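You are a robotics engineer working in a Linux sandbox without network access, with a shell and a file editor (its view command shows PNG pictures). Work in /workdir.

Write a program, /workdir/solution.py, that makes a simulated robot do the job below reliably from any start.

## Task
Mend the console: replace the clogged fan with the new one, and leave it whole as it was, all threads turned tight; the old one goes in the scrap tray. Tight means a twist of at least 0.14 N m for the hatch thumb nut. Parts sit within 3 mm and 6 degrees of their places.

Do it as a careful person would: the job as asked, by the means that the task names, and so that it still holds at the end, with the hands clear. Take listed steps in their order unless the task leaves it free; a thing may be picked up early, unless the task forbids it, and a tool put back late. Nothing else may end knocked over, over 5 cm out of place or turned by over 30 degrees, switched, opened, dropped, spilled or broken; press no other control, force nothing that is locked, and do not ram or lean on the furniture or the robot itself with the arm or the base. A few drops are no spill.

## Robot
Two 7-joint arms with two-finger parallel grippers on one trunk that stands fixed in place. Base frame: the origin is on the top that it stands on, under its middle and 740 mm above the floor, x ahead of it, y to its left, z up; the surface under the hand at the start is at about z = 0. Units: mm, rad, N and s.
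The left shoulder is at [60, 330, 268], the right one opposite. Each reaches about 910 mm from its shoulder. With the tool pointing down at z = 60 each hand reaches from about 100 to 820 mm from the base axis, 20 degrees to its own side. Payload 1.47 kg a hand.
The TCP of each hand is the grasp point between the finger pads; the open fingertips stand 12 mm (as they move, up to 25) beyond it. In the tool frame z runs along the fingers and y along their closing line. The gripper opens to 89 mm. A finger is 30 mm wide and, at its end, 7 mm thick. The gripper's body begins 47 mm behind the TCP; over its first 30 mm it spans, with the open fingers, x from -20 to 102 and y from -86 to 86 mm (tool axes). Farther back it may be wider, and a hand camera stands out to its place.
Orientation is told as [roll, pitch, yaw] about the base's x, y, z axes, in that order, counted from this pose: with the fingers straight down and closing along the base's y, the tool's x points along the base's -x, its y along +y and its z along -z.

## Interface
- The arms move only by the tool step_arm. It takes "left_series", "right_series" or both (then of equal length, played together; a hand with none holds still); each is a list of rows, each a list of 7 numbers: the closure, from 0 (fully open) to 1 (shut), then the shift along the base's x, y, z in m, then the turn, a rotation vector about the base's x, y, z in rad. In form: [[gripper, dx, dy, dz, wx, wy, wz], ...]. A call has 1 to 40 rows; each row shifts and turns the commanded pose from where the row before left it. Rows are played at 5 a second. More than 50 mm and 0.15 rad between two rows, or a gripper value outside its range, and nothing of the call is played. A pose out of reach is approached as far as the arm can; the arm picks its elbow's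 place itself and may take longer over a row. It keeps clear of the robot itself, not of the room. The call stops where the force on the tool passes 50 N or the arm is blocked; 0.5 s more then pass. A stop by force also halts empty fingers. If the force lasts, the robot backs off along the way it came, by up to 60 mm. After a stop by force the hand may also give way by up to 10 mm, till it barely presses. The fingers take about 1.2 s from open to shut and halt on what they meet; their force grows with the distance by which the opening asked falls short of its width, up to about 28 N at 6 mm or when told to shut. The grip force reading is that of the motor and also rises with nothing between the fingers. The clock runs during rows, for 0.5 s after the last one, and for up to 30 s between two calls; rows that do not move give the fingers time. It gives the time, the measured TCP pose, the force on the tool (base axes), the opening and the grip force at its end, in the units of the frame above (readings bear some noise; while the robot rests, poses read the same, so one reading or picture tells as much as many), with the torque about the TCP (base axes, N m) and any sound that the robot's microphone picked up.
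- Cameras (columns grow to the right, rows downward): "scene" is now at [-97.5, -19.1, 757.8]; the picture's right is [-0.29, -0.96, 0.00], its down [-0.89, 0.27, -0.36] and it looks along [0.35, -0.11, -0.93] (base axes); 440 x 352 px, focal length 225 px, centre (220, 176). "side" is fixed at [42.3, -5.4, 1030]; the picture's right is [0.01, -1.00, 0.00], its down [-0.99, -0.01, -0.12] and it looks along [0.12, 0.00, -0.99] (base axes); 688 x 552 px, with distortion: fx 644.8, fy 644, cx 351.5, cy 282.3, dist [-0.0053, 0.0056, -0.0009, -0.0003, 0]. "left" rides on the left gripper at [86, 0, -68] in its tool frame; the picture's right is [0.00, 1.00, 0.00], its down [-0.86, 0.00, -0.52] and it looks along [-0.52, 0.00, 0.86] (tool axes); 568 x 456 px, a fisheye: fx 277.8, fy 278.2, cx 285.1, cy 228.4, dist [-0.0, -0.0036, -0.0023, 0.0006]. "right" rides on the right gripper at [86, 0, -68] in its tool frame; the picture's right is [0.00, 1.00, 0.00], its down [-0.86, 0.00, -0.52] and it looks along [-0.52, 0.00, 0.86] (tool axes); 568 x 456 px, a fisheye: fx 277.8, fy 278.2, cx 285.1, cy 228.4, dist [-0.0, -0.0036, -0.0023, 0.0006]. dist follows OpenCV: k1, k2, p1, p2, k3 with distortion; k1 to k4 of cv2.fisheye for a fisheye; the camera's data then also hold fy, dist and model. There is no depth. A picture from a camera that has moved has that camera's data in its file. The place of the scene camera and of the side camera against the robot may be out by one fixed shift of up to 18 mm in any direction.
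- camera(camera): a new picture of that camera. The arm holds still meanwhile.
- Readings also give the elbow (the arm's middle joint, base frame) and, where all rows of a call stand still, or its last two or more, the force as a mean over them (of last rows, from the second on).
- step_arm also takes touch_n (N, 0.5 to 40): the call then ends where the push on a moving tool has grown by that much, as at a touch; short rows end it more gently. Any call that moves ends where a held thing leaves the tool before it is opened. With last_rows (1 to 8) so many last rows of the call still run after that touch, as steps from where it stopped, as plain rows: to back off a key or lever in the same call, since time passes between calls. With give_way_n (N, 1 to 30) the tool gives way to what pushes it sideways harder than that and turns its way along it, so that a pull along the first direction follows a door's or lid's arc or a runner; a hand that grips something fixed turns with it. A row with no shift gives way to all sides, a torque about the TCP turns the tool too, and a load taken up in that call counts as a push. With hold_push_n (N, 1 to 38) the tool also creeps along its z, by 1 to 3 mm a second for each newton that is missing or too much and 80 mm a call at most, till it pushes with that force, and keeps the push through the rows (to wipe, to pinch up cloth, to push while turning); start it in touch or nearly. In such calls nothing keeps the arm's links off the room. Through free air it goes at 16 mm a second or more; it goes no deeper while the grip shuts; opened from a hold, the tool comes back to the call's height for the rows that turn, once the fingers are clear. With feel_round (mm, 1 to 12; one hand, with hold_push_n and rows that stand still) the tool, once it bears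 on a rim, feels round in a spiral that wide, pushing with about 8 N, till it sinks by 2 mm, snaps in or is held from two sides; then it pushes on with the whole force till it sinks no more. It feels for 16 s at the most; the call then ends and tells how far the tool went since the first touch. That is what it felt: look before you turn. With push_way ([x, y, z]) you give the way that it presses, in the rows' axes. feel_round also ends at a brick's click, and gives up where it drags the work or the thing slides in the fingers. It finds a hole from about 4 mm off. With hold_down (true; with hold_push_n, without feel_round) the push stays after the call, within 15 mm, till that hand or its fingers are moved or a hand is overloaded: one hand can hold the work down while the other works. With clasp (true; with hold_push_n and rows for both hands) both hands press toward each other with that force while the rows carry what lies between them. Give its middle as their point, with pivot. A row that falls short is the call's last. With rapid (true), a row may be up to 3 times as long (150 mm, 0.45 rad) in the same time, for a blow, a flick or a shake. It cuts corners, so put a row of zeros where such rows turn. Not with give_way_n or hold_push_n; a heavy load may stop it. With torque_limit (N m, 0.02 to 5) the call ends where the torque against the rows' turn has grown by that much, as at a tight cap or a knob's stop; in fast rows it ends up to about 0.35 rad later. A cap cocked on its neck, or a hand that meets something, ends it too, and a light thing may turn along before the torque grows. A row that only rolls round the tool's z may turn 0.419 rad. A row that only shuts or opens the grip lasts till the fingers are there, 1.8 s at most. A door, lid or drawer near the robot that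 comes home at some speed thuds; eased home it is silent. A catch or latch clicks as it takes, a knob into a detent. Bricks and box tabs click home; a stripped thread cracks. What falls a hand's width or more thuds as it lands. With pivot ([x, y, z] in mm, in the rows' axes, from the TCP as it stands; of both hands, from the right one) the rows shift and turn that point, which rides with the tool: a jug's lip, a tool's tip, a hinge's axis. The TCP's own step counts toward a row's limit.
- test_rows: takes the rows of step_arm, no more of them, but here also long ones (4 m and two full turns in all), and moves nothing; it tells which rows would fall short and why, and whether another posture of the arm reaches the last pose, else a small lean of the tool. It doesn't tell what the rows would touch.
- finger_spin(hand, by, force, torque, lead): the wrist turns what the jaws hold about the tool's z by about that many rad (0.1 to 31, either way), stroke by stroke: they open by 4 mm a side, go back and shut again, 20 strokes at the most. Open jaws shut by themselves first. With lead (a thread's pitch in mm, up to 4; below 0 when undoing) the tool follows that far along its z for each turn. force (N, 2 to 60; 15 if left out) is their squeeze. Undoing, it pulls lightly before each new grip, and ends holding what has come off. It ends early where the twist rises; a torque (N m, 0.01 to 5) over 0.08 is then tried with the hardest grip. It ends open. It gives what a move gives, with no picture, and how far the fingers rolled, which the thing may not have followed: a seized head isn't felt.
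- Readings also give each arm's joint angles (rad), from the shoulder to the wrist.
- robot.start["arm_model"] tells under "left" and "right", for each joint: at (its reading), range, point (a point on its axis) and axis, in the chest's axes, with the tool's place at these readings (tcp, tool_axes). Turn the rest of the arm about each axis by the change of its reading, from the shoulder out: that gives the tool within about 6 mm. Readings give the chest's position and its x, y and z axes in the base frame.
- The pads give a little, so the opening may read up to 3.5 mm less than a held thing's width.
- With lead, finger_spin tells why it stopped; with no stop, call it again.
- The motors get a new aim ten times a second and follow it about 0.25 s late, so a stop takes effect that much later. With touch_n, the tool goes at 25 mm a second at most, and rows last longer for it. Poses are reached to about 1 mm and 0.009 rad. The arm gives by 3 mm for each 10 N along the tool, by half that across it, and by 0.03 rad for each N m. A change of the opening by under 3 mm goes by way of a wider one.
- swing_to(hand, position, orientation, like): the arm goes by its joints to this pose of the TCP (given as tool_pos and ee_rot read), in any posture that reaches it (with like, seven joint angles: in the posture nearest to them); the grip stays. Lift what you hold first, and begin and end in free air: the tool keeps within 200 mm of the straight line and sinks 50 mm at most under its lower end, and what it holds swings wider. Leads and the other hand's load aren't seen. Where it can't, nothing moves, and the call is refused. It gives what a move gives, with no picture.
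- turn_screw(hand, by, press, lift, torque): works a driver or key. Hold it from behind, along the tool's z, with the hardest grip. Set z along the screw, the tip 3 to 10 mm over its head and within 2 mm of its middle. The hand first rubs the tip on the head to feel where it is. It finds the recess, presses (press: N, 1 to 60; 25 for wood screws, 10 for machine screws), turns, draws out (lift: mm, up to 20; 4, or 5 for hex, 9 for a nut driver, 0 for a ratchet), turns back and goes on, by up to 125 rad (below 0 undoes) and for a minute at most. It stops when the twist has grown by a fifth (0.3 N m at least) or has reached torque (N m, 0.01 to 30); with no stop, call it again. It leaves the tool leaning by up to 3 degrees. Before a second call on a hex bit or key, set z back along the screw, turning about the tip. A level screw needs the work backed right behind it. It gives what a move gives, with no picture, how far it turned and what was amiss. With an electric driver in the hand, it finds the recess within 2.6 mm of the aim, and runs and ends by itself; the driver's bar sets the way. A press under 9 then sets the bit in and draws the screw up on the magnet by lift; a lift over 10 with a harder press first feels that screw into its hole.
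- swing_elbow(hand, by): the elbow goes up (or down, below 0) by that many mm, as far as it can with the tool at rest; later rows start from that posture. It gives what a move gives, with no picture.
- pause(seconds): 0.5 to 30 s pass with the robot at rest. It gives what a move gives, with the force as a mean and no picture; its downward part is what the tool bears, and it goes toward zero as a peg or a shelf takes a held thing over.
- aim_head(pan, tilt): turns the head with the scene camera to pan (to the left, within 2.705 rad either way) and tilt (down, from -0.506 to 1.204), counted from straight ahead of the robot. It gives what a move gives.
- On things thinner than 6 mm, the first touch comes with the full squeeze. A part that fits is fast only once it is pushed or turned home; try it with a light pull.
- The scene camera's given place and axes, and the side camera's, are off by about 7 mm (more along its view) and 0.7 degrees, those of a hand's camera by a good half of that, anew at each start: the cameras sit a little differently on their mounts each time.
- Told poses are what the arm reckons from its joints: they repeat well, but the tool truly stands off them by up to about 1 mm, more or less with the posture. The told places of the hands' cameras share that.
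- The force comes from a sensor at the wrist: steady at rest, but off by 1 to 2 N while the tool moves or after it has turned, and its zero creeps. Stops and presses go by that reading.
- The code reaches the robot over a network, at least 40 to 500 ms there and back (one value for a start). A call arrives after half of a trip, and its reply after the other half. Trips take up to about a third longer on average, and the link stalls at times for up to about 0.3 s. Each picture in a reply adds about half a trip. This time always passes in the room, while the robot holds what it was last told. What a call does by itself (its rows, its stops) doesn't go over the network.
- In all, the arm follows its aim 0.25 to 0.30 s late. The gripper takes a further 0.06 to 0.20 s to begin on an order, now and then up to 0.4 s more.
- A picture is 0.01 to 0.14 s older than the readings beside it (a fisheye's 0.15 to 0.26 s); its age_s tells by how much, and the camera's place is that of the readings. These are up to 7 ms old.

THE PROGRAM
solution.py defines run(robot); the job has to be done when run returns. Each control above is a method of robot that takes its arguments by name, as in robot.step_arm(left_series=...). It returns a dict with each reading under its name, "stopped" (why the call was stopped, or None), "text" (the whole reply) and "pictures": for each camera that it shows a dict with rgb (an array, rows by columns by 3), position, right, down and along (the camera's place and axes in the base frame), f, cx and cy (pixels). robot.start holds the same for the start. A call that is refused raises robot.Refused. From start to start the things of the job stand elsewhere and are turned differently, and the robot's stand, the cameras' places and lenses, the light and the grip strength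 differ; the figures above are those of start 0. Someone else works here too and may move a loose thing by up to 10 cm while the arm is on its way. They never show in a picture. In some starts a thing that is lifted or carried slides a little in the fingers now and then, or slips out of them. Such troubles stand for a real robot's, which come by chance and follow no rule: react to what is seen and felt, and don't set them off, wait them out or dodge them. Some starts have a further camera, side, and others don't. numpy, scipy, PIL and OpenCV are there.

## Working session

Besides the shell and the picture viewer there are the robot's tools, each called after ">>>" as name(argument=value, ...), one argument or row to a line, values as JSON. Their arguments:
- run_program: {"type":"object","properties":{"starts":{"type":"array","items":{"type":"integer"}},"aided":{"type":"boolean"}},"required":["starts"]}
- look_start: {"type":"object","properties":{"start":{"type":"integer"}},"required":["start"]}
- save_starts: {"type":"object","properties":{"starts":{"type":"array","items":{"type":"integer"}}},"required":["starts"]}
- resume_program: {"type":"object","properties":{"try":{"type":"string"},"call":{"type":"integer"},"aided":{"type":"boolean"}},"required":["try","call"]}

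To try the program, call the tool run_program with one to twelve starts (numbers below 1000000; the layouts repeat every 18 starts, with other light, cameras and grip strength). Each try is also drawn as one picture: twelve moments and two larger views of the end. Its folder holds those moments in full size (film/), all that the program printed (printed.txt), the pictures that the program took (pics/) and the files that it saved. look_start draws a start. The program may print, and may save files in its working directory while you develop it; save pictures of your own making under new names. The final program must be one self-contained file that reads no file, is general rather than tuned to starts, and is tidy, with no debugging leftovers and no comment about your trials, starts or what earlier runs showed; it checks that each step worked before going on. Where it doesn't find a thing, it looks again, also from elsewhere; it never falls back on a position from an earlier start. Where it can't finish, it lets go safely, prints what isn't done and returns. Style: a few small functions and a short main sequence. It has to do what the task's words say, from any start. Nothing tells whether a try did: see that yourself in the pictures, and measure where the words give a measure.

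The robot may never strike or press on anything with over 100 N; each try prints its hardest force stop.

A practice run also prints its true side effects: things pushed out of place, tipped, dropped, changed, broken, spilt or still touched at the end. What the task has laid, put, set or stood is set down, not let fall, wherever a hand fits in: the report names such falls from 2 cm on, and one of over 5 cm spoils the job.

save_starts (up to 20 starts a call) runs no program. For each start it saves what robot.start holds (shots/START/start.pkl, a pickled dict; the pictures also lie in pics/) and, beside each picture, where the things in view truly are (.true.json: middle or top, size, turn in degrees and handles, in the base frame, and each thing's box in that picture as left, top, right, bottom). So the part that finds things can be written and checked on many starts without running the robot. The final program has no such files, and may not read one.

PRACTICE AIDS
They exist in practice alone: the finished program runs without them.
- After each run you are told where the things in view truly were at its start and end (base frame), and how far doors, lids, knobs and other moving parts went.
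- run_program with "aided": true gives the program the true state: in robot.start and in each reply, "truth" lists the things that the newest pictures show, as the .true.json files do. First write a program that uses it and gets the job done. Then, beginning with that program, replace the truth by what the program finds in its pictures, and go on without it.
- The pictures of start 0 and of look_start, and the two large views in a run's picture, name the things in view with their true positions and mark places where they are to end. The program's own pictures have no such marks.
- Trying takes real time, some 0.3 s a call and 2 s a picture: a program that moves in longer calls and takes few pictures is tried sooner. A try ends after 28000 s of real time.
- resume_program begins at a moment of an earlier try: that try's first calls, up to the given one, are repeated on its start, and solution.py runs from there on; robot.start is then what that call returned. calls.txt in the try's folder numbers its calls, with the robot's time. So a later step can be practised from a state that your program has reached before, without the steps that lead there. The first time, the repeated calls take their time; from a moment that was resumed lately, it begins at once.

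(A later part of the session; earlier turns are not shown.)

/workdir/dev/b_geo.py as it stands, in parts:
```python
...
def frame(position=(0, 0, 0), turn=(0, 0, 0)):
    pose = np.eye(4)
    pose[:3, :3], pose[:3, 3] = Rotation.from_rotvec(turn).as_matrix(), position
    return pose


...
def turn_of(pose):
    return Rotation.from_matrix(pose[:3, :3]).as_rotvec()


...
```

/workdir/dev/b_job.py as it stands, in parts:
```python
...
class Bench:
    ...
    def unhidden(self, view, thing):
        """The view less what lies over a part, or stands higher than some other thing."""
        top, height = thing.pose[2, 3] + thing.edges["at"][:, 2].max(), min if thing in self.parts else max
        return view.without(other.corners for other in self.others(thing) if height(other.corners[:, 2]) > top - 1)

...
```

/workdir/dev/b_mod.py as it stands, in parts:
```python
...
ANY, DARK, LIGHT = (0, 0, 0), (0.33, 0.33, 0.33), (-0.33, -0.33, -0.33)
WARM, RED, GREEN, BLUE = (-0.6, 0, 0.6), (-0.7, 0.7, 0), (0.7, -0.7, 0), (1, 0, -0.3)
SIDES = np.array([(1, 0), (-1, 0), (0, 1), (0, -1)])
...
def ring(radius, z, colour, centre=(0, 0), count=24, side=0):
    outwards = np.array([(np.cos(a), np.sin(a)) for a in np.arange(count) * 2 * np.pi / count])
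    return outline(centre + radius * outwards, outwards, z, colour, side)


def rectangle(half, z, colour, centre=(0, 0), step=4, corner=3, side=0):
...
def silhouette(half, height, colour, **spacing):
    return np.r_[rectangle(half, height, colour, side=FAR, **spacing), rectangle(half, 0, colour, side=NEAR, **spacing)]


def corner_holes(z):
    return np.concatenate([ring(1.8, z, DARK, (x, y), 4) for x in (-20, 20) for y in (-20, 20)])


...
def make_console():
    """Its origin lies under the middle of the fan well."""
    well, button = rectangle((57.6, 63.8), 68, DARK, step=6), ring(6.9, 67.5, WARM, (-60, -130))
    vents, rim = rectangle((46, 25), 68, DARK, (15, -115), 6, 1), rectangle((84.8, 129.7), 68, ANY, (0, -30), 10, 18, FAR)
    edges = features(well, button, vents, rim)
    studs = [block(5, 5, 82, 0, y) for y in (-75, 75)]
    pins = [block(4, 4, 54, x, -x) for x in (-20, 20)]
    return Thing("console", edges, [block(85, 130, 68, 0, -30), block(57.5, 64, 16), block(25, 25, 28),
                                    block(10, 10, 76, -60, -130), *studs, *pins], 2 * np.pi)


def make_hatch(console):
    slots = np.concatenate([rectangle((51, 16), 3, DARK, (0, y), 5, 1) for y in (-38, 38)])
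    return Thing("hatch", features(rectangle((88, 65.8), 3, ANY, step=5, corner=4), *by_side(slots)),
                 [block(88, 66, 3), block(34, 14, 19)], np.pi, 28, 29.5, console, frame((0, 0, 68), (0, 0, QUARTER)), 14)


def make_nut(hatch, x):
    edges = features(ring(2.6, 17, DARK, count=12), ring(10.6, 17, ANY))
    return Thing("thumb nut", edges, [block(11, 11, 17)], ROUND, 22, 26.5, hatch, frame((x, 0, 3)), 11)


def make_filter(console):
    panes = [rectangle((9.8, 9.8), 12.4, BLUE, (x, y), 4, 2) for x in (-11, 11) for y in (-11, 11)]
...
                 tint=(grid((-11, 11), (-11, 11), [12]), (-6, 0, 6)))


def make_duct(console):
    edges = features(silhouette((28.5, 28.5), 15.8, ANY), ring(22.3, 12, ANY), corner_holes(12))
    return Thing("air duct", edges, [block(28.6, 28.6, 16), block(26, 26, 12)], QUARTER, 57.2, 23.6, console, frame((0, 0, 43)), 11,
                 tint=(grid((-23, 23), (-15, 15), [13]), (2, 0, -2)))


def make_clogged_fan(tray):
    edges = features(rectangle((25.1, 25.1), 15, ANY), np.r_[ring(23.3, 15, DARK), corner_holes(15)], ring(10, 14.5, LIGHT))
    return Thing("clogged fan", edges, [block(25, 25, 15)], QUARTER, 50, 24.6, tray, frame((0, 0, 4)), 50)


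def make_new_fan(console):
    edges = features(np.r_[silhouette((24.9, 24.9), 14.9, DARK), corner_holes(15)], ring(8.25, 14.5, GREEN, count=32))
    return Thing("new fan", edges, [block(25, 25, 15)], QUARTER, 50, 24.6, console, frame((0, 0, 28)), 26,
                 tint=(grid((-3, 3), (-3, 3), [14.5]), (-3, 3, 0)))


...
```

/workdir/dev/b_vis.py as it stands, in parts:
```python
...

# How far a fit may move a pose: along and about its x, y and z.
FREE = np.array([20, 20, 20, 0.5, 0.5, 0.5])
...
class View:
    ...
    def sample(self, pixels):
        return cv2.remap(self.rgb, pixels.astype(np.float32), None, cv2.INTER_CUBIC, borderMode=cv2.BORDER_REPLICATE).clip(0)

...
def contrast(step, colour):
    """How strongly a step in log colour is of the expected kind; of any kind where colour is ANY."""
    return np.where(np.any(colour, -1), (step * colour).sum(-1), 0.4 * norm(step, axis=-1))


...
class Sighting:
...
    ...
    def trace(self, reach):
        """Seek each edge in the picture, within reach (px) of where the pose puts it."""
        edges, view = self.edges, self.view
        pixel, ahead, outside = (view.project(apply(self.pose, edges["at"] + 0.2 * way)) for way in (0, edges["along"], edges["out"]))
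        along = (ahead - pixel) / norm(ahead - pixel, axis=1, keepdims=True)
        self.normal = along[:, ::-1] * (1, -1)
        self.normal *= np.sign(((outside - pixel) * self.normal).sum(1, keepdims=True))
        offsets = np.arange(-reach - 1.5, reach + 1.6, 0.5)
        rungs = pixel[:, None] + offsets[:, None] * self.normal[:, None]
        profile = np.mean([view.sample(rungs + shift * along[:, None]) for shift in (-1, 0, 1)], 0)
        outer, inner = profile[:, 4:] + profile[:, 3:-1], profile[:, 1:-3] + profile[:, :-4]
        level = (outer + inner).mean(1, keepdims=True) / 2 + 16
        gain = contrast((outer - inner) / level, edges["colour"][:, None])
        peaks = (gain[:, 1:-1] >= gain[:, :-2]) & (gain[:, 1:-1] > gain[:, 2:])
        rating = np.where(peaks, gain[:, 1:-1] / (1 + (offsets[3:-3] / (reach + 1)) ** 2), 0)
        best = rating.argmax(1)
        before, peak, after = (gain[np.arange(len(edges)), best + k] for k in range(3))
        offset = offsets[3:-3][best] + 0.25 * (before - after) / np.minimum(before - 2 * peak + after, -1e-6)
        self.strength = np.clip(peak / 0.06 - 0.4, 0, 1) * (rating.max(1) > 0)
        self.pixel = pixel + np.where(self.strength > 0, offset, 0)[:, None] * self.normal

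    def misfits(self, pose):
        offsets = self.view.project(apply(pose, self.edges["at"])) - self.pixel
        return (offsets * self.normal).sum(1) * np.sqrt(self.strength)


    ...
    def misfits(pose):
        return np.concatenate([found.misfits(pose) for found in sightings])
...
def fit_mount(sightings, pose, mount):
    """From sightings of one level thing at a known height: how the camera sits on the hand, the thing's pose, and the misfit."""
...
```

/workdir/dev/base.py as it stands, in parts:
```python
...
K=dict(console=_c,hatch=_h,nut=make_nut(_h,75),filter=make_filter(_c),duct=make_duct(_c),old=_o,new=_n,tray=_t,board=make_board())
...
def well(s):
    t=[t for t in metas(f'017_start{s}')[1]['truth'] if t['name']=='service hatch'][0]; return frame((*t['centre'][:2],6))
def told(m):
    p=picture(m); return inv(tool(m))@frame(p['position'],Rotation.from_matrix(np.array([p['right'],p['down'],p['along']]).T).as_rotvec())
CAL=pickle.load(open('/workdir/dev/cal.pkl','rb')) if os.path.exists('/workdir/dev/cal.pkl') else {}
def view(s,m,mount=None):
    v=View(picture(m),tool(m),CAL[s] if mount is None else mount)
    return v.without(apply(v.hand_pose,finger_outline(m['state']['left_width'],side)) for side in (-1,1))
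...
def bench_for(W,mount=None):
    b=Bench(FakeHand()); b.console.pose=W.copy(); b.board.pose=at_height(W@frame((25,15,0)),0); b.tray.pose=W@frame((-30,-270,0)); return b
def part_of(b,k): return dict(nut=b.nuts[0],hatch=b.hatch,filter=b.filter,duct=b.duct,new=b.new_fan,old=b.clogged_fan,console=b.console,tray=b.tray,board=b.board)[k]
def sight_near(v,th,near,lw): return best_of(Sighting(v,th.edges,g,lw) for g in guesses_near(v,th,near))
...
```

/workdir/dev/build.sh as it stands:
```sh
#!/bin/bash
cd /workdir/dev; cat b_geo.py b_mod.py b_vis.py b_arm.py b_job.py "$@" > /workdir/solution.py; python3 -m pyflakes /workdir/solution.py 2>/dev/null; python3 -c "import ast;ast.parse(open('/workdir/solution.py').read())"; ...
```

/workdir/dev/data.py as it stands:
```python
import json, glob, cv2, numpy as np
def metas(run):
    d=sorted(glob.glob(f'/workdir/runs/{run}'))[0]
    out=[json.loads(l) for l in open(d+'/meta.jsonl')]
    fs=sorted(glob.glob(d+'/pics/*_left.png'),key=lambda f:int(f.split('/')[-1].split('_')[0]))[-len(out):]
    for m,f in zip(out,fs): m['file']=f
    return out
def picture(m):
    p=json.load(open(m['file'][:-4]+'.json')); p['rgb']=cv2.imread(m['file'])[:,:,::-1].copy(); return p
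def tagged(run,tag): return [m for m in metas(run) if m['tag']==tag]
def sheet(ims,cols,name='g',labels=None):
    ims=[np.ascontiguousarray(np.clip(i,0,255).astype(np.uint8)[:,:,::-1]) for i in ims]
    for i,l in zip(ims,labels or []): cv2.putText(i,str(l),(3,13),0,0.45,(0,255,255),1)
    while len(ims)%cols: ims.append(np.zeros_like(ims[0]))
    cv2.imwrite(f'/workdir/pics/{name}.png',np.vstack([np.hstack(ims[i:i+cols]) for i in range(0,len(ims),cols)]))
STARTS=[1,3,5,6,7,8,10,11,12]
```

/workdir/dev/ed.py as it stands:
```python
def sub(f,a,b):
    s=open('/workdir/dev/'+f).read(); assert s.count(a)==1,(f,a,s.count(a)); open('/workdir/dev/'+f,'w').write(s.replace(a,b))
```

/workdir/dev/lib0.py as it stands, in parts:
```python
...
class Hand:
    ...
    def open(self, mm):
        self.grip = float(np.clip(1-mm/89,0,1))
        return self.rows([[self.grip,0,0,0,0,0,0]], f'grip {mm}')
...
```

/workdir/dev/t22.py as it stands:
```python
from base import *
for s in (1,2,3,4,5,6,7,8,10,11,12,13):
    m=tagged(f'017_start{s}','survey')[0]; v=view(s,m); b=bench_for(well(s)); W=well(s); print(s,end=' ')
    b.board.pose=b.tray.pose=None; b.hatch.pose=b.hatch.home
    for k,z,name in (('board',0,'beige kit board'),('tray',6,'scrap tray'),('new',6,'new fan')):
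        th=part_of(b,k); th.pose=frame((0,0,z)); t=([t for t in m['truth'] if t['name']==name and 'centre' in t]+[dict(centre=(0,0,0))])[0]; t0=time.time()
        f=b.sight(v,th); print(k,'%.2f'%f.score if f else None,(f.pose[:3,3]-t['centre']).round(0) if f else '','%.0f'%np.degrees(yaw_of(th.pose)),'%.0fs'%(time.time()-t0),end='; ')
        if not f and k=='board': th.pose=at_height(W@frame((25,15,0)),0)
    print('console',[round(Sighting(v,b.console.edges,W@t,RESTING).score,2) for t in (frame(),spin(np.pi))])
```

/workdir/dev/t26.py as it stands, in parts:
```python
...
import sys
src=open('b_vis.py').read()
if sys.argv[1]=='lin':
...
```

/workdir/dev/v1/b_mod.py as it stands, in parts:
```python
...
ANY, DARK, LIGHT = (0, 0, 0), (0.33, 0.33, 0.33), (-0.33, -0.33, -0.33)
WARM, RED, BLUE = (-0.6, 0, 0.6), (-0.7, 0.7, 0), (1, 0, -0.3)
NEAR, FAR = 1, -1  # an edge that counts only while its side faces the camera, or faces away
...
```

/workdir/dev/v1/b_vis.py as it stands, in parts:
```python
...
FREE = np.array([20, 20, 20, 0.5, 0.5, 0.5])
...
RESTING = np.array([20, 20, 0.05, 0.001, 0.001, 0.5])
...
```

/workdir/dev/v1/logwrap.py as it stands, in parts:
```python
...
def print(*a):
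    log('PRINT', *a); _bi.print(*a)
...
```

```bash
cd /workdir/dev; python3 - <<'E'
from ed import sub
sub('b_vis.py','''        profile = np.mean([view.sample(rungs + shift * along[:, None]) for shift in (-1, 0, 1)], 0)
        outer, inner = profile[:, 4:] + profile[:, 3:-1], profile[:, 1:-3] + profile[:, :-4]
        level = (outer + inner).mean(1, keepdims=True) / 2 + 16
        gain = contrast((outer - inner) / level, edges["colour"][:, None])''','''        light = (np.mean([view.sample(rungs + shift * along[:, None]) for shift in (-1, 0, 1)], 0) + 8) ** GAMMA
        outer, inner = light[:, 4:] + light[:, 3:-1], light[:, 1:-3] + light[:, :-4]
        gain = contrast((outer - inner) / (outer + inner).mean(1, keepdims=True), edges["colour"][:, None])''')
sub('b_vis.py','# How far a fit may move','GAMMA = 2.2\n# How far a fit may move')
m='b_mod.py'
sub(m,'WARM, RED, GREEN, BLUE = (-0.6, 0, 0.6), (-0.7, 0.7, 0), (0.7, -0.7, 0), (1, 0, -0.3)','WARM, RED, BLUE = (-0.6, 0, 0.6), (-0.7, 0.7, 0), (1, 0, -0.3)')
sub(m,'silhouette((24.9, 24.9), 14.9, DARK), corner_holes(15)], ring(8.25, 14.5, GREEN, count=32))','silhouette((25.1, 25.1), 14.9, DARK), corner_holes(15)], ring(8, 14.5, LIGHT, count=32))')
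sub(m,'ring(1.8, z, DARK','ring(2, z, DARK')
sub(m,'rectangle((25.1, 25.1), 15, ANY), np.r_[ring(23.3, 15, DARK), corner_holes(15)], ring(10, 14.5, LIGHT)','rectangle((25, 25), 15, ANY), np.r_[ring(23.5, 15, DARK), corner_holes(15)], ring(9.9, 14.5, LIGHT)')
sub(m,'silhouette((28.5, 28.5), 15.8, ANY), ring(22.3, 12, ANY)','silhouette((28.5, 28.5), 15.6, ANY), ring(22.4, 12, ANY)')
sub(m,'rectangle((9.8, 9.8), 12.4','rectangle((10, 10), 12.4')
sub(m,'rectangle((51, 16), 3, DARK, (0, y), 5, 1)','rectangle((51.125, 16.125), 3, DARK, (0, y), 5, 1.125)')
sub(m,'rectangle((88, 65.8), 3, ANY','rectangle((87.8, 65.7), 3, ANY')
sub(m,'ring(2.6, 17, DARK, count=12), ring(10.6, 17, ANY)','ring(2.85, 17, DARK, count=12), ring(10.65, 17, ANY)')
sub(m,'rectangle((57.6, 63.8), 68, DARK, step=6), ring(6.9, 67.5','rectangle((57.8, 64), 68, DARK, step=6), ring(6.8, 67.5')
sub(m,'rectangle((46, 25), 68, DARK, (15, -115), 6, 1), rectangle((84.8, 129.7)','rectangle((46.125, 25.125), 68, DARK, (15, -115), 6, 1.125), rectangle((85, 130)')
E
sed -i "/^K\['new'\].edges/d" t26.py; timeout 250 python3 -u t26.py x > /tmp/g.txt & timeout 280 python3 -u t22.py; wait; cat /tmp/g.txt
```

```text
1 board None  0 5s; tray None  0 1s; new 0.94 [ 4. -0. -3.] -19 9s; console [np.float64(0.29), np.float64(0.11)]
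2 board None  0 4s; tray None  0 1s; new 0.95 [ 0. -1. -7.] -34 9s; console [np.float64(0.49), np.float64(0.12)]
3 board None  0 4s; tray 0.82 [ -0.  -3. -14.] 1 1s; new 0.94 [ 2. -0. -7.] 19 9s; console [np.float64(0.46), np.float64(0.18)]
4 board None  0 4s; tray None  0 1s; new 0.95 [-0.  0. -7.] 29 9s; console [np.float64(0.47), np.float64(0.15)]
5 board None  0 4s; tray None  0 1s; new 0.95 [ 0.  0. -6.] 9 8s; console [np.float64(0.14), np.float64(0.12)]
6 board None  0 4s; tray None  0 1s; new 0.80 [-1.  0. -6.] -1 9s; console [np.float64(0.26), np.float64(0.19)]
7 board None  0 4s; tray 0.73 [ -1.  -3. -14.] 2 1s; new 0.94 [ 1. -0. -7.] -31 8s; console [np.float64(0.49), np.float64(0.16)]
8 board None  0 4s; tray None  0 1s; new 0.95 [-0.  1. -7.] -45 8s; console [np.float64(0.52), np.float64(0.14)]
10 board None  0 4s; tray 0.78 [ -0.  -4. -14.] 1 1s; new 0.94 [ 0.  0. -7.] -7 8s; console [np.float64(0.5), np.float64(0.19)]
11 board None  0 4s; tray None  0 1s; new 0.95 [ 1. -0. -7.] 34 9s; console [np.float64(0.52), np.float64(0.19)]
12 board None  0 4s; tray None  0 1s; new 0.94 [ 1. -1. -6.] -20 8s; console [np.float64(0.5), np.float64(0.11)]
13 board None  0 4s; tray 0.79 [ -2.  -3. -14.] 1 1s; new 0.94 [ 0.  0. -7.] -13 8s; console [np.float64(0.48), np.float64(0.14)]
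new 10 score 0.78 0.95 {(0, 0, 15): '-0.14±0.07', (0, 1, 0): '0.08±0.04', (0, -1, 15): '0.01±0.04', (1, 0, 14): '0.36±0.29'}
hover new: new 4 score 0.98 0.98 {(0, 0, 15): '-0.02±0.04', (0, 1, 0): '0.05±0.05', (0, -1, 15): '0.00±0.06', (1, 0, 14): '0.00±0.02'}
seated fan: new 4 score 0.65 0.77 {(0, 0, 15): '0.02±0.03', (0, 1, 0): '-0.01±0.07', (0, -1, 15): '-0.02±0.11', (1, 0, 14): '0.04±0.04'}
hover old: old 9 score 0.88 0.90 {(0, 0, 15): '-0.07±0.03', (1, 0, 15): '-0.02±0.04', (2, 0, 14): '-0.05±0.03'}
put old: old 4 score 0.93 0.94 {(0, 0, 15): '-0.03±0.02', (1, 0, 15): '-0.02±0.05', (2, 0, 14): '-0.02±0.03'}
hover duct: duct 18 score 0.93 0.96 {(0, 1, 0): '0.04±0.08', (0, -1, 16): '-0.08±0.04', (1, 0, 12): '0.03±0.05', (2, 0, 12): '-0.01±0.04'}
put duct: duct 9 score 0.95 0.97 {(0, 1, 0): '0.03±0.08', (0, -1, 16): '-0.11±0.06', (1, 0, 12): '0.01±0.05', (2, 0, 12): '-0.02±0.04'}
hover filter: filter 18 score 0.98 0.98 {(0, 0, 12): '0.02±0.06', (1, 0, 12): '-0.05±0.06', (2, 0, 12): '-0.01±0.06', (3, 0, 12): '-0.04±0.07'}
hover hatch: hatch 18 score 0.84 0.95 {(0, 0, 3): '-0.11±0.17', (1, 0, 3): '-0.01±0.05', (2, 0, 3): '0.04±0.17', (3, 0, 3): '-0.03±0.05', (4, 0, 3): '-0.05±0.03'}
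put hatch: hatch 9 score 0.86 0.92 {(0, 0, 3): '-0.10±0.08', (1, 0, 3): '0.03±0.04', (3, 0, 3): '-0.02±0.03', (4, 0, 3): '-0.04±0.03', (2, 0, 3): '0.07±0.18'}
hover nut: nut 38 score 0.61 0.83 {(0, 0, 17): '0.03±0.08', (1, 0, 17): '0.05±0.11'}
put nut: nut 18 score 0.65 0.84 {(0, 0, 17): '0.03±0.11', (1, 0, 17): '0.04±0.12'}
console 9 score 0.77 0.86 {(0, 0, 68): '0.01±0.05', (1, 0, 68): '0.02±0.11', (2, 0, 68): '0.05±0.03', (3, -1, 68): '-0.02±0.10'}
```

```bash
cd /workdir/dev; cat > t4.py <<'E'
from base import *
for s in (1,2,3,4,5,6,7,8,10,11,12,13):
    ms=metas(f'017_start{s}'); W=well(s)@K['hatch'].seat
    cal=[m for m in ms if m['tag']=='calib'][:3]+[m for m in ms if m['tag']=='survey'][:2]
    NOM=told(cal[1]); t0=time.time()
    S=[sight_near(view(s,m,NOM),K['hatch'],W,FREE) for m in cal]
    mount,P,res=fit_mount(S,W,NOM); old=CAL[s]; CAL[s]=mount
    D=inv(old)@mount
    print(s,np.array([f.score for f in S]),'change',D[:3,3],1000*turn_of(D),'hatch',P[:2,3]-W[:2,3],'res %.2f'%res)
pickle.dump(CAL,open('/workdir/dev/cal.pkl','wb'))
E
python3 t4.py; cat > t27.py <<'E'
from base import *
for GAMMA in (1.0,1.6,2.2):
  print('gamma',GAMMA)
  for k,off in (('board',frame((25,15,-6))),('tray',frame((-30,-270,0))),('console',frame())):
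    acc=collections.defaultdict(list); sc=[]
    for s in (1,2,3,4,5,6,7,8,10,11,12,13):
        m=tagged(f'017_start{s}','survey')[0]; b=bench_for(well(s)); b.hatch.pose=b.hatch.home; th=part_of(b,k); v=b.unhidden(view(s,m),th)
        f=Sighting(v,th.edges,well(s)@off,RESTING); sc.append(f.score); e=f.edges; mm=-f.misfits(well(s)@off)/np.sqrt(f.strength+1e-9)
        for g in np.unique(e['feature']):
          for o in ([None] if k=='console' else SIDES):
            ok=(e['feature']==g)&(True if o is None else e['out'][:,:2]@o>0)
            if ok.sum()>4 and (f.strength[ok]>.3).any(): acc[(int(g),None if o is None else tuple(o.tolist()))].append((np.median(mm[ok&(f.strength>.3)]),f.strength[ok].mean()))
    print(' ',k,np.array(sc),{g:'%.2f±%.2f s%.2f'%(np.mean(a,0)[0],np.std(a,0)[0],np.mean(a,0)[1]) for g,a in acc.items()})
E
python3 t27.py
```

```text
1 [0.95 0.97 0.97 0.98 0.92] change [ 0.24 -0.34 -0.19] [-1.67 -0.87  0.04] hatch [0.08 0.45] res 0.16
2 [0.9  0.97 0.98 0.95 0.92] change [ 0.19  0.13 -0.18] [ 0.18 -0.67  0.26] hatch [-0.86 -0.59] res 0.17
3 [0.89 0.97 0.98 0.97 0.97] change [ 0.21 -0.01 -0.19] [ 0.03 -0.66 -0.08] hatch [0.04 0.04] res 0.15
4 [0.9  0.97 0.97 0.98 0.97] change [-0.    0.15 -0.19] [ 0.37  0.09 -0.49] hatch [-0.61  0.29] res 0.15
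5 [0.9  0.97 0.97 0.97 0.95] change [-0.02  0.01 -0.07] [ 0.12 -0.16  0.86] hatch [0.09 0.55] res 0.12
6 [0.9  0.97 0.97 0.96 0.94] change [ 0.28 -0.17 -0.19] [-0.91 -0.99  0.33] hatch [-0.44  0.64] res 0.17
7 [0.89 0.97 0.98 0.98 0.97] change [ 0.11 -0.03 -0.35] [-0.5  -0.65  0.13] hatch [-0.04  0.11] res 0.13
8 [0.93 0.97 0.97 0.97 0.92] change [ 0.09 -0.13 -0.28] [-0.75 -0.17 -0.73] hatch [0.24 0.15] res 0.13
10 [0.89 0.98 0.97 0.98 0.97] change [ 0.31  0.21 -0.22] [ 0.75 -0.93 -0.54] hatch [0.08 0.05] res 0.18
11 [0.9  0.97 0.98 0.91 0.97] change [ 0.07 -0.19 -0.1 ] [-0.48 -0.05 -0.79] hatch [ 0.71 -0.17] res 0.15
12 [0.9  0.98 0.97 0.95 0.96] change [ 0.04 -0.2  -0.12] [-0.94 -0.14 -0.14] hatch [-0.2  -0.26] res 0.13
13 [0.89 0.97 0.97 0.94 0.97] change [-0.05 -0.39 -0.13] [-1.93  0.23 -0.96] hatch [-0.35 -0.23] res 0.12
gamma 1.0
  board [0.5  0.56 0.4  0.37 0.4  0.63 0.66 0.63 0.69 0.55 0.63 0.46] {(0, (1, 0)): '-1.32±0.52 s0.68', (0, (0, 1)): '-1.27±0.29 s0.90', (0, (0, -1)): '-0.07±0.47 s0.72', (0, (-1, 0)): '0.02±0.64 s0.39'}
  tray [0.39 0.53 0.82 0.41 0.53 0.49 0.73 0.67 0.85 0.52 0.55 0.79] {(0, (1, 0)): '0.38±0.91 s0.75', (1, (-1, 0)): '0.83±0.39 s0.99', (3, (0, -1)): '0.68±0.17 s1.00', (2, (0, 1)): '-1.12±0.00 s1.00'}
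  console [0.65 0.47 0.6  0.48 0.41 0.63 0.69 0.71 0.67 0.66 0.56 0.48] {(1, None): '-0.68±0.20 s0.57', (2, None): '0.14±0.15 s0.94', (3, None): '0.23±0.26 s1.00'}
gamma 1.6
  board [0.5  0.56 0.4  0.37 0.4  0.63 0.66 0.63 0.69 0.55 0.63 0.46] {(0, (1, 0)): '-1.32±0.52 s0.68', (0, (0, 1)): '-1.27±0.29 s0.90', (0, (0, -1)): '-0.07±0.47 s0.72', (0, (-1, 0)): '0.02±0.64 s0.39'}
  tray [0.39 0.53 0.82 0.41 0.53 0.49 0.73 0.67 0.85 0.52 0.55 0.79] {(0, (1, 0)): '0.38±0.91 s0.75', (1, (-1, 0)): '0.83±0.39 s0.99', (3, (0, -1)): '0.68±0.17 s1.00', (2, (0, 1)): '-1.12±0.00 s1.00'}
  console [0.65 0.47 0.6  0.48 0.41 0.63 0.69 0.71 0.67 0.66 0.56 0.48] {(1, None): '-0.68±0.20 s0.57', (2, None): '0.14±0.15 s0.94', (3, None): '0.23±0.26 s1.00'}
gamma 2.2
  board [0.5  0.56 0.4  0.37 0.4  0.63 0.66 0.63 0.69 0.55 0.63 0.46] {(0, (1, 0)): '-1.32±0.52 s0.68', (0, (0, 1)): '-1.27±0.29 s0.90', (0, (0, -1)): '-0.07±0.47 s0.72', (0, (-1, 0)): '0.02±0.64 s0.39'}
  tray [0.39 0.53 0.82 0.41 0.53 0.49 0.73 0.67 0.85 0.52 0.55 0.79] {(0, (1, 0)): '0.38±0.91 s0.75', (1, (-1, 0)): '0.83±0.39 s0.99', (3, (0, -1)): '0.68±0.17 s1.00', (2, (0, 1)): '-1.12±0.00 s1.00'}
  console [0.65 0.47 0.6  0.48 0.41 0.63 0.69 0.71 0.67 0.66 0.56 0.48] {(1, None): '-0.68±0.20 s0.57', (2, None): '0.14±0.15 s0.94', (3, None): '0.23±0.26 s1.00'}
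```

```bash
cd /workdir/dev; wc -l b_*.py logwrap.py; cat b_geo.py b_mod.py
```

```text
  106 b_arm.py
   75 b_geo.py
  390 b_job.py
  160 b_mod.py
   78 b_mod_old.py
  174 b_vis.py
  131 b_vis_old.py
   64 logwrap.py
 1178 total
"""Mend the console: swap its clogged fan for the new one and close it up again.

The left hand does the work, guided by its own camera. Lengths are in mm and poses are
4 x 4 matrices in the base frame. A thing's origin is the middle of its underside.
"""
from contextlib import suppress
from copy import copy
from dataclasses import dataclass
from functools import cache
from itertools import chain, cycle, islice, product

import cv2
import numpy as np
from numpy.linalg import inv, norm
from scipy.optimize import least_squares
from scipy.spatial.transform import Rotation
from scipy.stats import gmean


# ---------------------------------------------------------------- poses

def frame(position=(0, 0, 0), turn=(0, 0, 0)):
    pose = np.eye(4)
    pose[:3, :3], pose[:3, 3] = Rotation.from_rotvec(turn).as_matrix(), position
    return pose


def spin(angle):
    return frame(turn=(0, 0, angle))


def raised(pose, height):
    return frame((0, 0, height)) @ pose


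def at_height(pose, z):
    return raised(pose, z - pose[2, 3])


def turn_of(pose):
    return Rotation.from_matrix(pose[:3, :3]).as_rotvec()


def yaw_of(pose):
    return np.arctan2(pose[1, 0] - pose[0, 1], pose[0, 0] + pose[1, 1])


def tilt_of(pose):
    return np.arccos(min(pose[2, 2], 1.0))


def level(pose):
    return frame(pose[:3, 3], (0, 0, yaw_of(pose)))


def distance(one, other):
    return norm((one - other)[:3, 3])


def apply(pose, points):
    return np.asarray(points) @ pose[:3, :3].T + pose[:3, 3]


def wrap(angle, period=2 * np.pi):
    return (angle + period / 2) % period - period / 2


def grid(xs, ys, zs):
    return np.stack(np.meshgrid(xs, ys, zs, indexing="ij"), -1).reshape(-1, 3).astype(float)


def patch(half):
    """Points all over a rectangle round the origin."""
    return grid(*(np.linspace(-h, h, int(h / 4) + 2) for h in half), [0])

# ---------------------------------------------------------------- the things

EDGE = np.dtype([(name, float, 3) for name in ("at", "along", "out", "colour")] + [("side", int), ("feature", int)])
# The step in log colour that is expected from an outline's inside to its outside.
ANY, DARK, LIGHT = (0, 0, 0), (0.33, 0.33, 0.33), (-0.33, -0.33, -0.33)
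WARM, RED, BLUE = (-0.6, 0, 0.6), (-0.7, 0.7, 0), (1, 0, -0.3)
SIDES = np.array([(1, 0), (-1, 0), (0, 1), (0, -1)])
NEAR, FAR = 1, -1  # an edge that counts only while its side faces the camera, or faces away
QUARTER, ROUND = np.pi / 2, np.pi / 6


@dataclass(eq=False)
class Thing:
    name: str
    edges: np.ndarray
    blocks: list             # its shape from above: (half sizes, centre, height), later ones in place of earlier ones
    period: float            # the turn after which it looks the same
    width: float = 0         # between the fingers, which close along its y
    grip_height: float = 0   # of the TCP over its underside
    support: "Thing" = None  # what it belongs on,
    seat: np.ndarray = None  # its place there,
    lead_in: float = 0       # and how far over that place it meets its pins or studs
    tint: tuple = None       # points on its top, and weights under which their log colour is over 1
    pose: np.ndarray = None  # where it was last seen or put
    tight: bool = False

    @property
    def home(self):
        return self.support.pose @ self.seat

    @property
    def is_nut(self):
        return self.period == ROUND

    @property
    def half(self):
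        return np.array(self.blocks[0][0])

    @property
    def corners(self):
        boxes = [grid((x - a, x + a), (y - b, y + b), (0, height)) for (a, b), (x, y), height in self.blocks]
        return apply(self.pose, np.concatenate(boxes))

    def heights(self, points):
        """How high it reaches under these points."""
        local = apply(inv(level(self.pose)), points)[:, :2]
        heights = np.full(len(points), -np.inf)
        for half, centre, height in self.blocks:
            inside = (np.abs(local - centre) < half).all(1)
            heights[inside] = self.pose[2, 3] + height + local[inside] @ (inv(level(self.pose)) @ self.pose)[2, :2]
        return heights

    def turns(self):
        """The turns about its axis that leave it looking the same."""
        return [spin(angle) for angle in np.arange(0, 6.28, self.period)]


def outline(points, outwards, z, colour, side):
    return np.array([((x, y, z), (-b, a, 0), (a, b, 0), colour, side, 0) for (x, y), (a, b) in zip(points, outwards)], EDGE)


def ring(radius, z, colour, centre=(0, 0), count=24, side=0):
    outwards = np.array([(np.cos(a), np.sin(a)) for a in np.arange(count) * 2 * np.pi / count])
    return outline(centre + radius * outwards, outwards, z, colour, side)


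def rectangle(half, z, colour, centre=(0, 0), step=4, corner=3, side=0):
    points, outwards = [], []
    for out in SIDES:
        span = np.abs(out[::-1]) @ half - corner
        for s in np.linspace(-span, span, int(2 * span / step) + 1) if span > 0 else ():
            points.append(centre + out * half + s * out[::-1])
            outwards.append(out)
    return outline(points, outwards, z, colour, side)


def silhouette(half, height, colour, **spacing):
    return np.r_[rectangle(half, height, colour, side=FAR, **spacing), rectangle(half, 0, colour, side=NEAR, **spacing)]


def corner_holes(z):
    return np.concatenate([ring(2, z, DARK, (x, y), 4) for x in (-20, 20) for y in (-20, 20)])


def by_side(edges):
    return [edges[edges["out"][:, :2] @ out > 0] for out in SIDES]


def features(*groups):
    """Edges in groups, each of which has to be seen for a sighting to count."""
    for number, edges in enumerate(groups):
        edges["feature"] = number
    return np.concatenate(groups)


def block(half_x, half_y, height, x=0, y=0):
    return (half_x, half_y), (x, y), height


def make_board():
    return Thing("board", rectangle((120, 380), 6, WARM, step=12), [block(120, 380, 6)], np.pi)


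def make_tray():
    edges = features(*by_side(silhouette((53, 63), 28, RED, step=8, corner=10)))
    return Thing("scrap tray", edges, [block(54, 64, 28), block(48, 58, 4)], np.pi)


def make_console():
    """Its origin lies under the middle of the fan well."""
    well, button = rectangle((57.8, 64), 68, DARK, step=6), ring(6.8, 67.5, WARM, (-60, -130))
    vents, rim = rectangle((46.125, 25.125), 68, DARK, (15, -115), 6, 1.125), rectangle((85, 130), 68, ANY, (0, -30), 10, 18, FAR)
    edges = features(well, button, vents, rim)
    studs = [block(5, 5, 82, 0, y) for y in (-75, 75)]
    pins = [block(4, 4, 54, x, -x) for x in (-20, 20)]
    return Thing("console", edges, [block(85, 130, 68, 0, -30), block(57.5, 64, 16), block(25, 25, 28),
                                    block(10, 10, 76, -60, -130), *studs, *pins], 2 * np.pi)


def make_hatch(console):
    slots = np.concatenate([rectangle((51.125, 16.125), 3, DARK, (0, y), 5, 1.125) for y in (-38, 38)])
    return Thing("hatch", features(rectangle((87.8, 65.7), 3, ANY, step=5, corner=4), *by_side(slots)),
                 [block(88, 66, 3), block(34, 14, 19)], np.pi, 28, 29.5, console, frame((0, 0, 68), (0, 0, QUARTER)), 14)


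def make_nut(hatch, x):
    edges = features(ring(2.85, 17, DARK, count=12), ring(10.65, 17, ANY))
    return Thing("thumb nut", edges, [block(11, 11, 17)], ROUND, 22, 26.5, hatch, frame((x, 0, 3)), 11)


def make_filter(console):
    panes = [rectangle((10, 10), 12.4, BLUE, (x, y), 4, 2) for x in (-11, 11) for y in (-11, 11)]
    return Thing("dust filter", features(*panes), [block(25, 25, 12)], QUARTER, 50, 28.1, console, frame((0, 0, 55)), 5,
                 tint=(grid((-11, 11), (-11, 11), [12]), (-6, 0, 6)))


def make_duct(console):
    edges = features(silhouette((28.5, 28.5), 15.6, ANY), ring(22.4, 12, ANY), corner_holes(12))
    return Thing("air duct", edges, [block(28.6, 28.6, 16), block(26, 26, 12)], QUARTER, 57.2, 23.6, console, frame((0, 0, 43)), 11,
                 tint=(grid((-23, 23), (-15, 15), [13]), (2, 0, -2)))


def make_clogged_fan(tray):
    edges = features(rectangle((25, 25), 15, ANY), np.r_[ring(23.5, 15, DARK), corner_holes(15)], ring(9.9, 14.5, LIGHT))
    return Thing("clogged fan", edges, [block(25, 25, 15)], QUARTER, 50, 24.6, tray, frame((0, 0, 4)), 50)


def make_new_fan(console):
    edges = features(np.r_[silhouette((25.1, 25.1), 14.9, DARK), corner_holes(15)], ring(8, 14.5, LIGHT, count=32))
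    return Thing("new fan", edges, [block(25, 25, 15)], QUARTER, 50, 24.6, console, frame((0, 0, 28)), 26,
                 tint=(grid((-3, 3), (-3, 3), [14.5]), (-3, 3, 0)))


def finger_outline(opening, side):
    """Points on one finger and its linkage, in the hand's frame: z up, the camera toward -x."""
    tip = 30 - 55 * np.sqrt(1 - ((opening / 2 - 9) / 55) ** 2)
    section = [(0, tip), (7, tip), (12, tip + 8), (13, 30), (26, 42), (38, 52), (0, 52)]
    return np.array([(x, side * (opening / 2 + y), z) for y, z in section for x in np.linspace(-16, 16, 7)])
```

```bash
cd /workdir/dev; cat b_vis.py
```

```text
# ---------------------------------------------------------------- seeing

GAMMA = 2.2
# How far a fit may move a pose: along and about its x, y and z.
FREE = np.array([20, 20, 20, 0.5, 0.5, 0.5])
UPRIGHT = np.array([20, 20, 5, 0.002, 0.002, 0.5])
RESTING = np.array([20, 20, 0.05, 0.001, 0.001, 0.5])
STAYING = np.array([1, 1, 0.05, 0.001, 0.001, 0.02])


class View:
    """A picture of the hand's fisheye camera, and where it was taken from."""

    def __init__(self, picture, hand_pose, mount):
        self.hand_pose, self.pose, self.lens = hand_pose, hand_pose @ mount, picture
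        self.rgb = np.asarray(picture["rgb"], np.float32)
        self.clear = np.zeros(self.rgb.shape[:2], np.uint8)
        cv2.circle(self.clear[8:-8, 8:-8], (int(picture["cx"]) - 8, int(picture["cy"]) - 8), int(picture["f"]), 1, -1)

    def project(self, points):
        x, y, z = np.moveaxis(apply(inv(self.pose), points), -1, 0)
        radius = np.hypot(x, y) + 1e-9
        angle = np.arctan2(radius, z)
        scale = angle * np.polyval([*self.lens["dist"][::-1], 1], angle ** 2) / radius
        return np.stack([self.lens["f"] * scale * x + self.lens["cx"], self.lens["fy"] * scale * y + self.lens["cy"]], -1)

    def sample(self, pixels):
        return cv2.remap(self.rgb, pixels.astype(np.float32), None, cv2.INTER_CUBIC, borderMode=cv2.BORDER_REPLICATE).clip(0)

    def without(self, bodies):
        """This view less what lies behind these bodies, each given by its corners."""
        view = copy(self)
        view.clear = self.clear.copy()
        for corners in bodies:
            cv2.fillConvexPoly(view.clear, cv2.convexHull(self.project(corners).astype(np.int32)), 0)
        return view

    def shows(self, pixels):
        column, row = np.moveaxis(pixels.astype(int).clip(0, np.array(self.clear.shape[::-1]) - 1), -1, 0)
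        return self.clear[row, column] > 0


def contrast(step, colour):
    """How strongly a step in log colour is of the expected kind; of any kind where colour is ANY."""
    return np.where(np.any(colour, -1), (step * colour).sum(-1), 0.4 * norm(step, axis=-1))


def adjust(misfits, pose, leeway, softness, start=np.zeros(6)):
    """The step from pose, within leeway, that makes misfits(pose) least, with little weight on stray edges."""
    def residuals(x):
        errors = misfits(pose @ frame(x[:3], x[3:]))
        return np.r_[np.sign(errors) * np.sqrt(np.log1p((errors / softness) ** 2)), x / leeway]
    return start + least_squares(lambda x: residuals(start + x), np.zeros(6), x_scale=FREE / 20, max_nfev=12).x


class Sighting:
    """A thing's edges fitted to one view. The score, from 0 to 1, tells how well all its features bear the pose out."""

    def __init__(self, view, edges, guess, leeway):
        towards = apply(inv(guess), view.pose[:3, 3]) - edges["at"]
        facing = edges[edges["side"] * (towards * edges["out"]).sum(1) >= 0]
        self.edges = facing[view.shows(view.project(apply(guess, facing["at"])))]
        self.view, self.pose, self.score, step = view, guess, 0.0, np.zeros(6)
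        if len(self.edges) < max(12, len(facing) / 5):
            return
        for reach in (4, 2, 1, 1):
            self.trace(reach)
            step = adjust(self.misfits, guess, leeway, 0.25 + reach / 4, step)
            self.pose = guess @ frame(step[:3], step[3:])
        borne_out = self.strength * (np.abs(self.misfits(self.pose)) < 0.8)
        sums, counts = np.bincount(self.edges["feature"], borne_out), np.bincount(self.edges["feature"])
        self.score = gmean(((sums + 1) / (counts + 1.5))[counts > 0])

    def trace(self, reach):
        """Seek each edge in the picture, within reach (px) of where the pose puts it."""
        edges, view = self.edges, self.view
        pixel, ahead, outside = (view.project(apply(self.pose, edges["at"] + 0.2 * way)) for way in (0, edges["along"], edges["out"]))
        along = (ahead - pixel) / norm(ahead - pixel, axis=1, keepdims=True)
        self.normal = along[:, ::-1] * (1, -1)
        self.normal *= np.sign(((outside - pixel) * self.normal).sum(1, keepdims=True))
        offsets = np.arange(-reach - 1.5, reach + 1.6, 0.5)
        rungs = pixel[:, None] + offsets[:, None] * self.normal[:, None]
        light = (np.mean([view.sample(rungs + shift * along[:, None]) for shift in (-1, 0, 1)], 0) + 8) ** GAMMA
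        outer, inner = light[:, 4:] + light[:, 3:-1], light[:, 1:-3] + light[:, :-4]
        gain = contrast((outer - inner) / (outer + inner).mean(1, keepdims=True), edges["colour"][:, None])
        peaks = (gain[:, 1:-1] >= gain[:, :-2]) & (gain[:, 1:-1] > gain[:, 2:])
        rating = np.where(peaks, gain[:, 1:-1] / (1 + (offsets[3:-3] / (reach + 1)) ** 2), 0)
        best = rating.argmax(1)
        before, peak, after = (gain[np.arange(len(edges)), best + k] for k in range(3))
        offset = offsets[3:-3][best] + 0.25 * (before - after) / np.minimum(before - 2 * peak + after, -1e-6)
        self.strength = np.clip(peak / 0.06 - 0.4, 0, 1) * (rating.max(1) > 0)
        self.pixel = pixel + np.where(self.strength > 0, offset, 0)[:, None] * self.normal

    def misfits(self, pose):
        offsets = self.view.project(apply(pose, self.edges["at"])) - self.pixel
        return (offsets * self.normal).sum(1) * np.sqrt(self.strength)


def scan(view, edges, near, extent, angle, cell, count):
    """The best matches of the top edges within extent and angle of near, in its own plane: (rating, pose) each."""
    top = edges["at"][:, 2].max()
    edges = edges[edges["at"][:, 2] > top - 4.5]
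    radius = norm(edges["at"][:, :2], axis=1).max()
    rim, span = int(radius / cell) + 1, 2 * int(extent / cell) + 1
    axis = (np.arange(span + 2 * rim) - span // 2 - rim) * cell
    pixels = view.project(apply(near, grid(axis, axis, [top]))).reshape(len(axis), -1, 2)
    image = cv2.GaussianBlur(np.log(view.sample(pixels) + 16), (0, 0), 0.9)
    dx, dy = np.gradient(image, axis=(0, 1)) * view.shows(pixels)[..., None]

    @cache
    def response(colour, sector):
        cos, sin = np.cos(sector * np.pi / 12), np.sin(sector * np.pi / 12)
        across, along = (contrast(slope, np.array(colour)) for slope in (cos * dx + sin * dy, cos * dy - sin * dx))
        return ((across - np.abs(along) / 2) / (np.abs(across) + np.abs(along) + 0.03)).astype(np.float32)

    best, best_turn = np.full((span, span), -np.inf), np.zeros((span, span))
    for turn in np.linspace(-angle, angle, 2 * int(np.ceil(angle * radius / cell / 1.5)) + 1):
        cells = np.rint(apply(spin(turn), edges["at"])[:, :2] / cell).astype(int) + rim
        sectors = np.rint((np.arctan2(edges["out"][:, 1], edges["out"][:, 0]) + turn) * 12 / np.pi).astype(int) % 24
        total = np.zeros((span, span), np.float32)
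        for (i, j), sector, colour in zip(cells.tolist(), sectors.tolist(), edges["colour"].tolist()):
            total += response(tuple(colour), sector)[i:i + span, j:j + span]
        best_turn[total > best], best = turn, np.maximum(total, best)
    peaks = sorted(np.argwhere(best == cv2.dilate(best, np.ones((7, 7)))).tolist(), key=lambda peak: -best[tuple(peak)])
    return [(best[i, j], near @ frame((axis[i + rim], axis[j + rim], 0), (0, 0, best_turn[i, j]))) for i, j in peaks[:count]]


def has_tint(view, thing, pose):
    if not thing.tint:
        return True
    points, weights = thing.tint
    return np.log(view.sample(view.project(apply(pose, points))[None])[0] + 16).mean(0) @ weights > 1


def best_of(sightings):
    return max(sightings, key=lambda found: found.score)


def guesses_near(view, thing, near):
    return [pose for _, pose in scan(view, thing.edges, near, 12, 0.1, 1, 2)]


def guesses_in(view, thing, planes, extent, count):
    """Rough poses of a thing, turned any way, in any of these planes; the likeliest come first."""
    cell = np.clip(norm(thing.half) / 20, 1.3, 5)
    matches = [match for plane in planes for match in scan(view, thing.edges, plane, extent, thing.period / 2, cell, count)]
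    return [pose for _, pose in sorted(matches, key=lambda match: -match[0])]


def merge(sightings, leeway):
    """The pose that suits sightings from different sides, or None if they don't agree."""
    def misfits(pose):
        return np.concatenate([found.misfits(pose) for found in sightings])
    pose = sightings[-1].pose
    for softness in (8, 1):
        step = adjust(misfits, pose, leeway, softness)
        pose = pose @ frame(step[:3], step[3:])
    return pose if all(np.median(np.abs(found.misfits(pose)[found.strength > 0])) < 0.9 for found in sightings) else None


def fit_mount(sightings, pose, mount):
    """From sightings of one level thing at a known height: how the camera sits on the hand, the thing's pose, and the misfit."""
    def adjusted(x):
        return mount @ frame(x[:3], x[3:6]), pose @ frame((x[6], x[7], 0), (0, 0, x[8]))

    def misfits(x):
        for found in sightings:
            found.view.pose = found.view.hand_pose @ adjusted(x)[0]
        return np.concatenate([found.misfits(adjusted(x)[1]) for found in sightings])

    x = least_squares(misfits, np.zeros(9), loss="soft_l1", x_scale="jac").x
    return *adjusted(x), np.median(np.abs(misfits(x)))
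```

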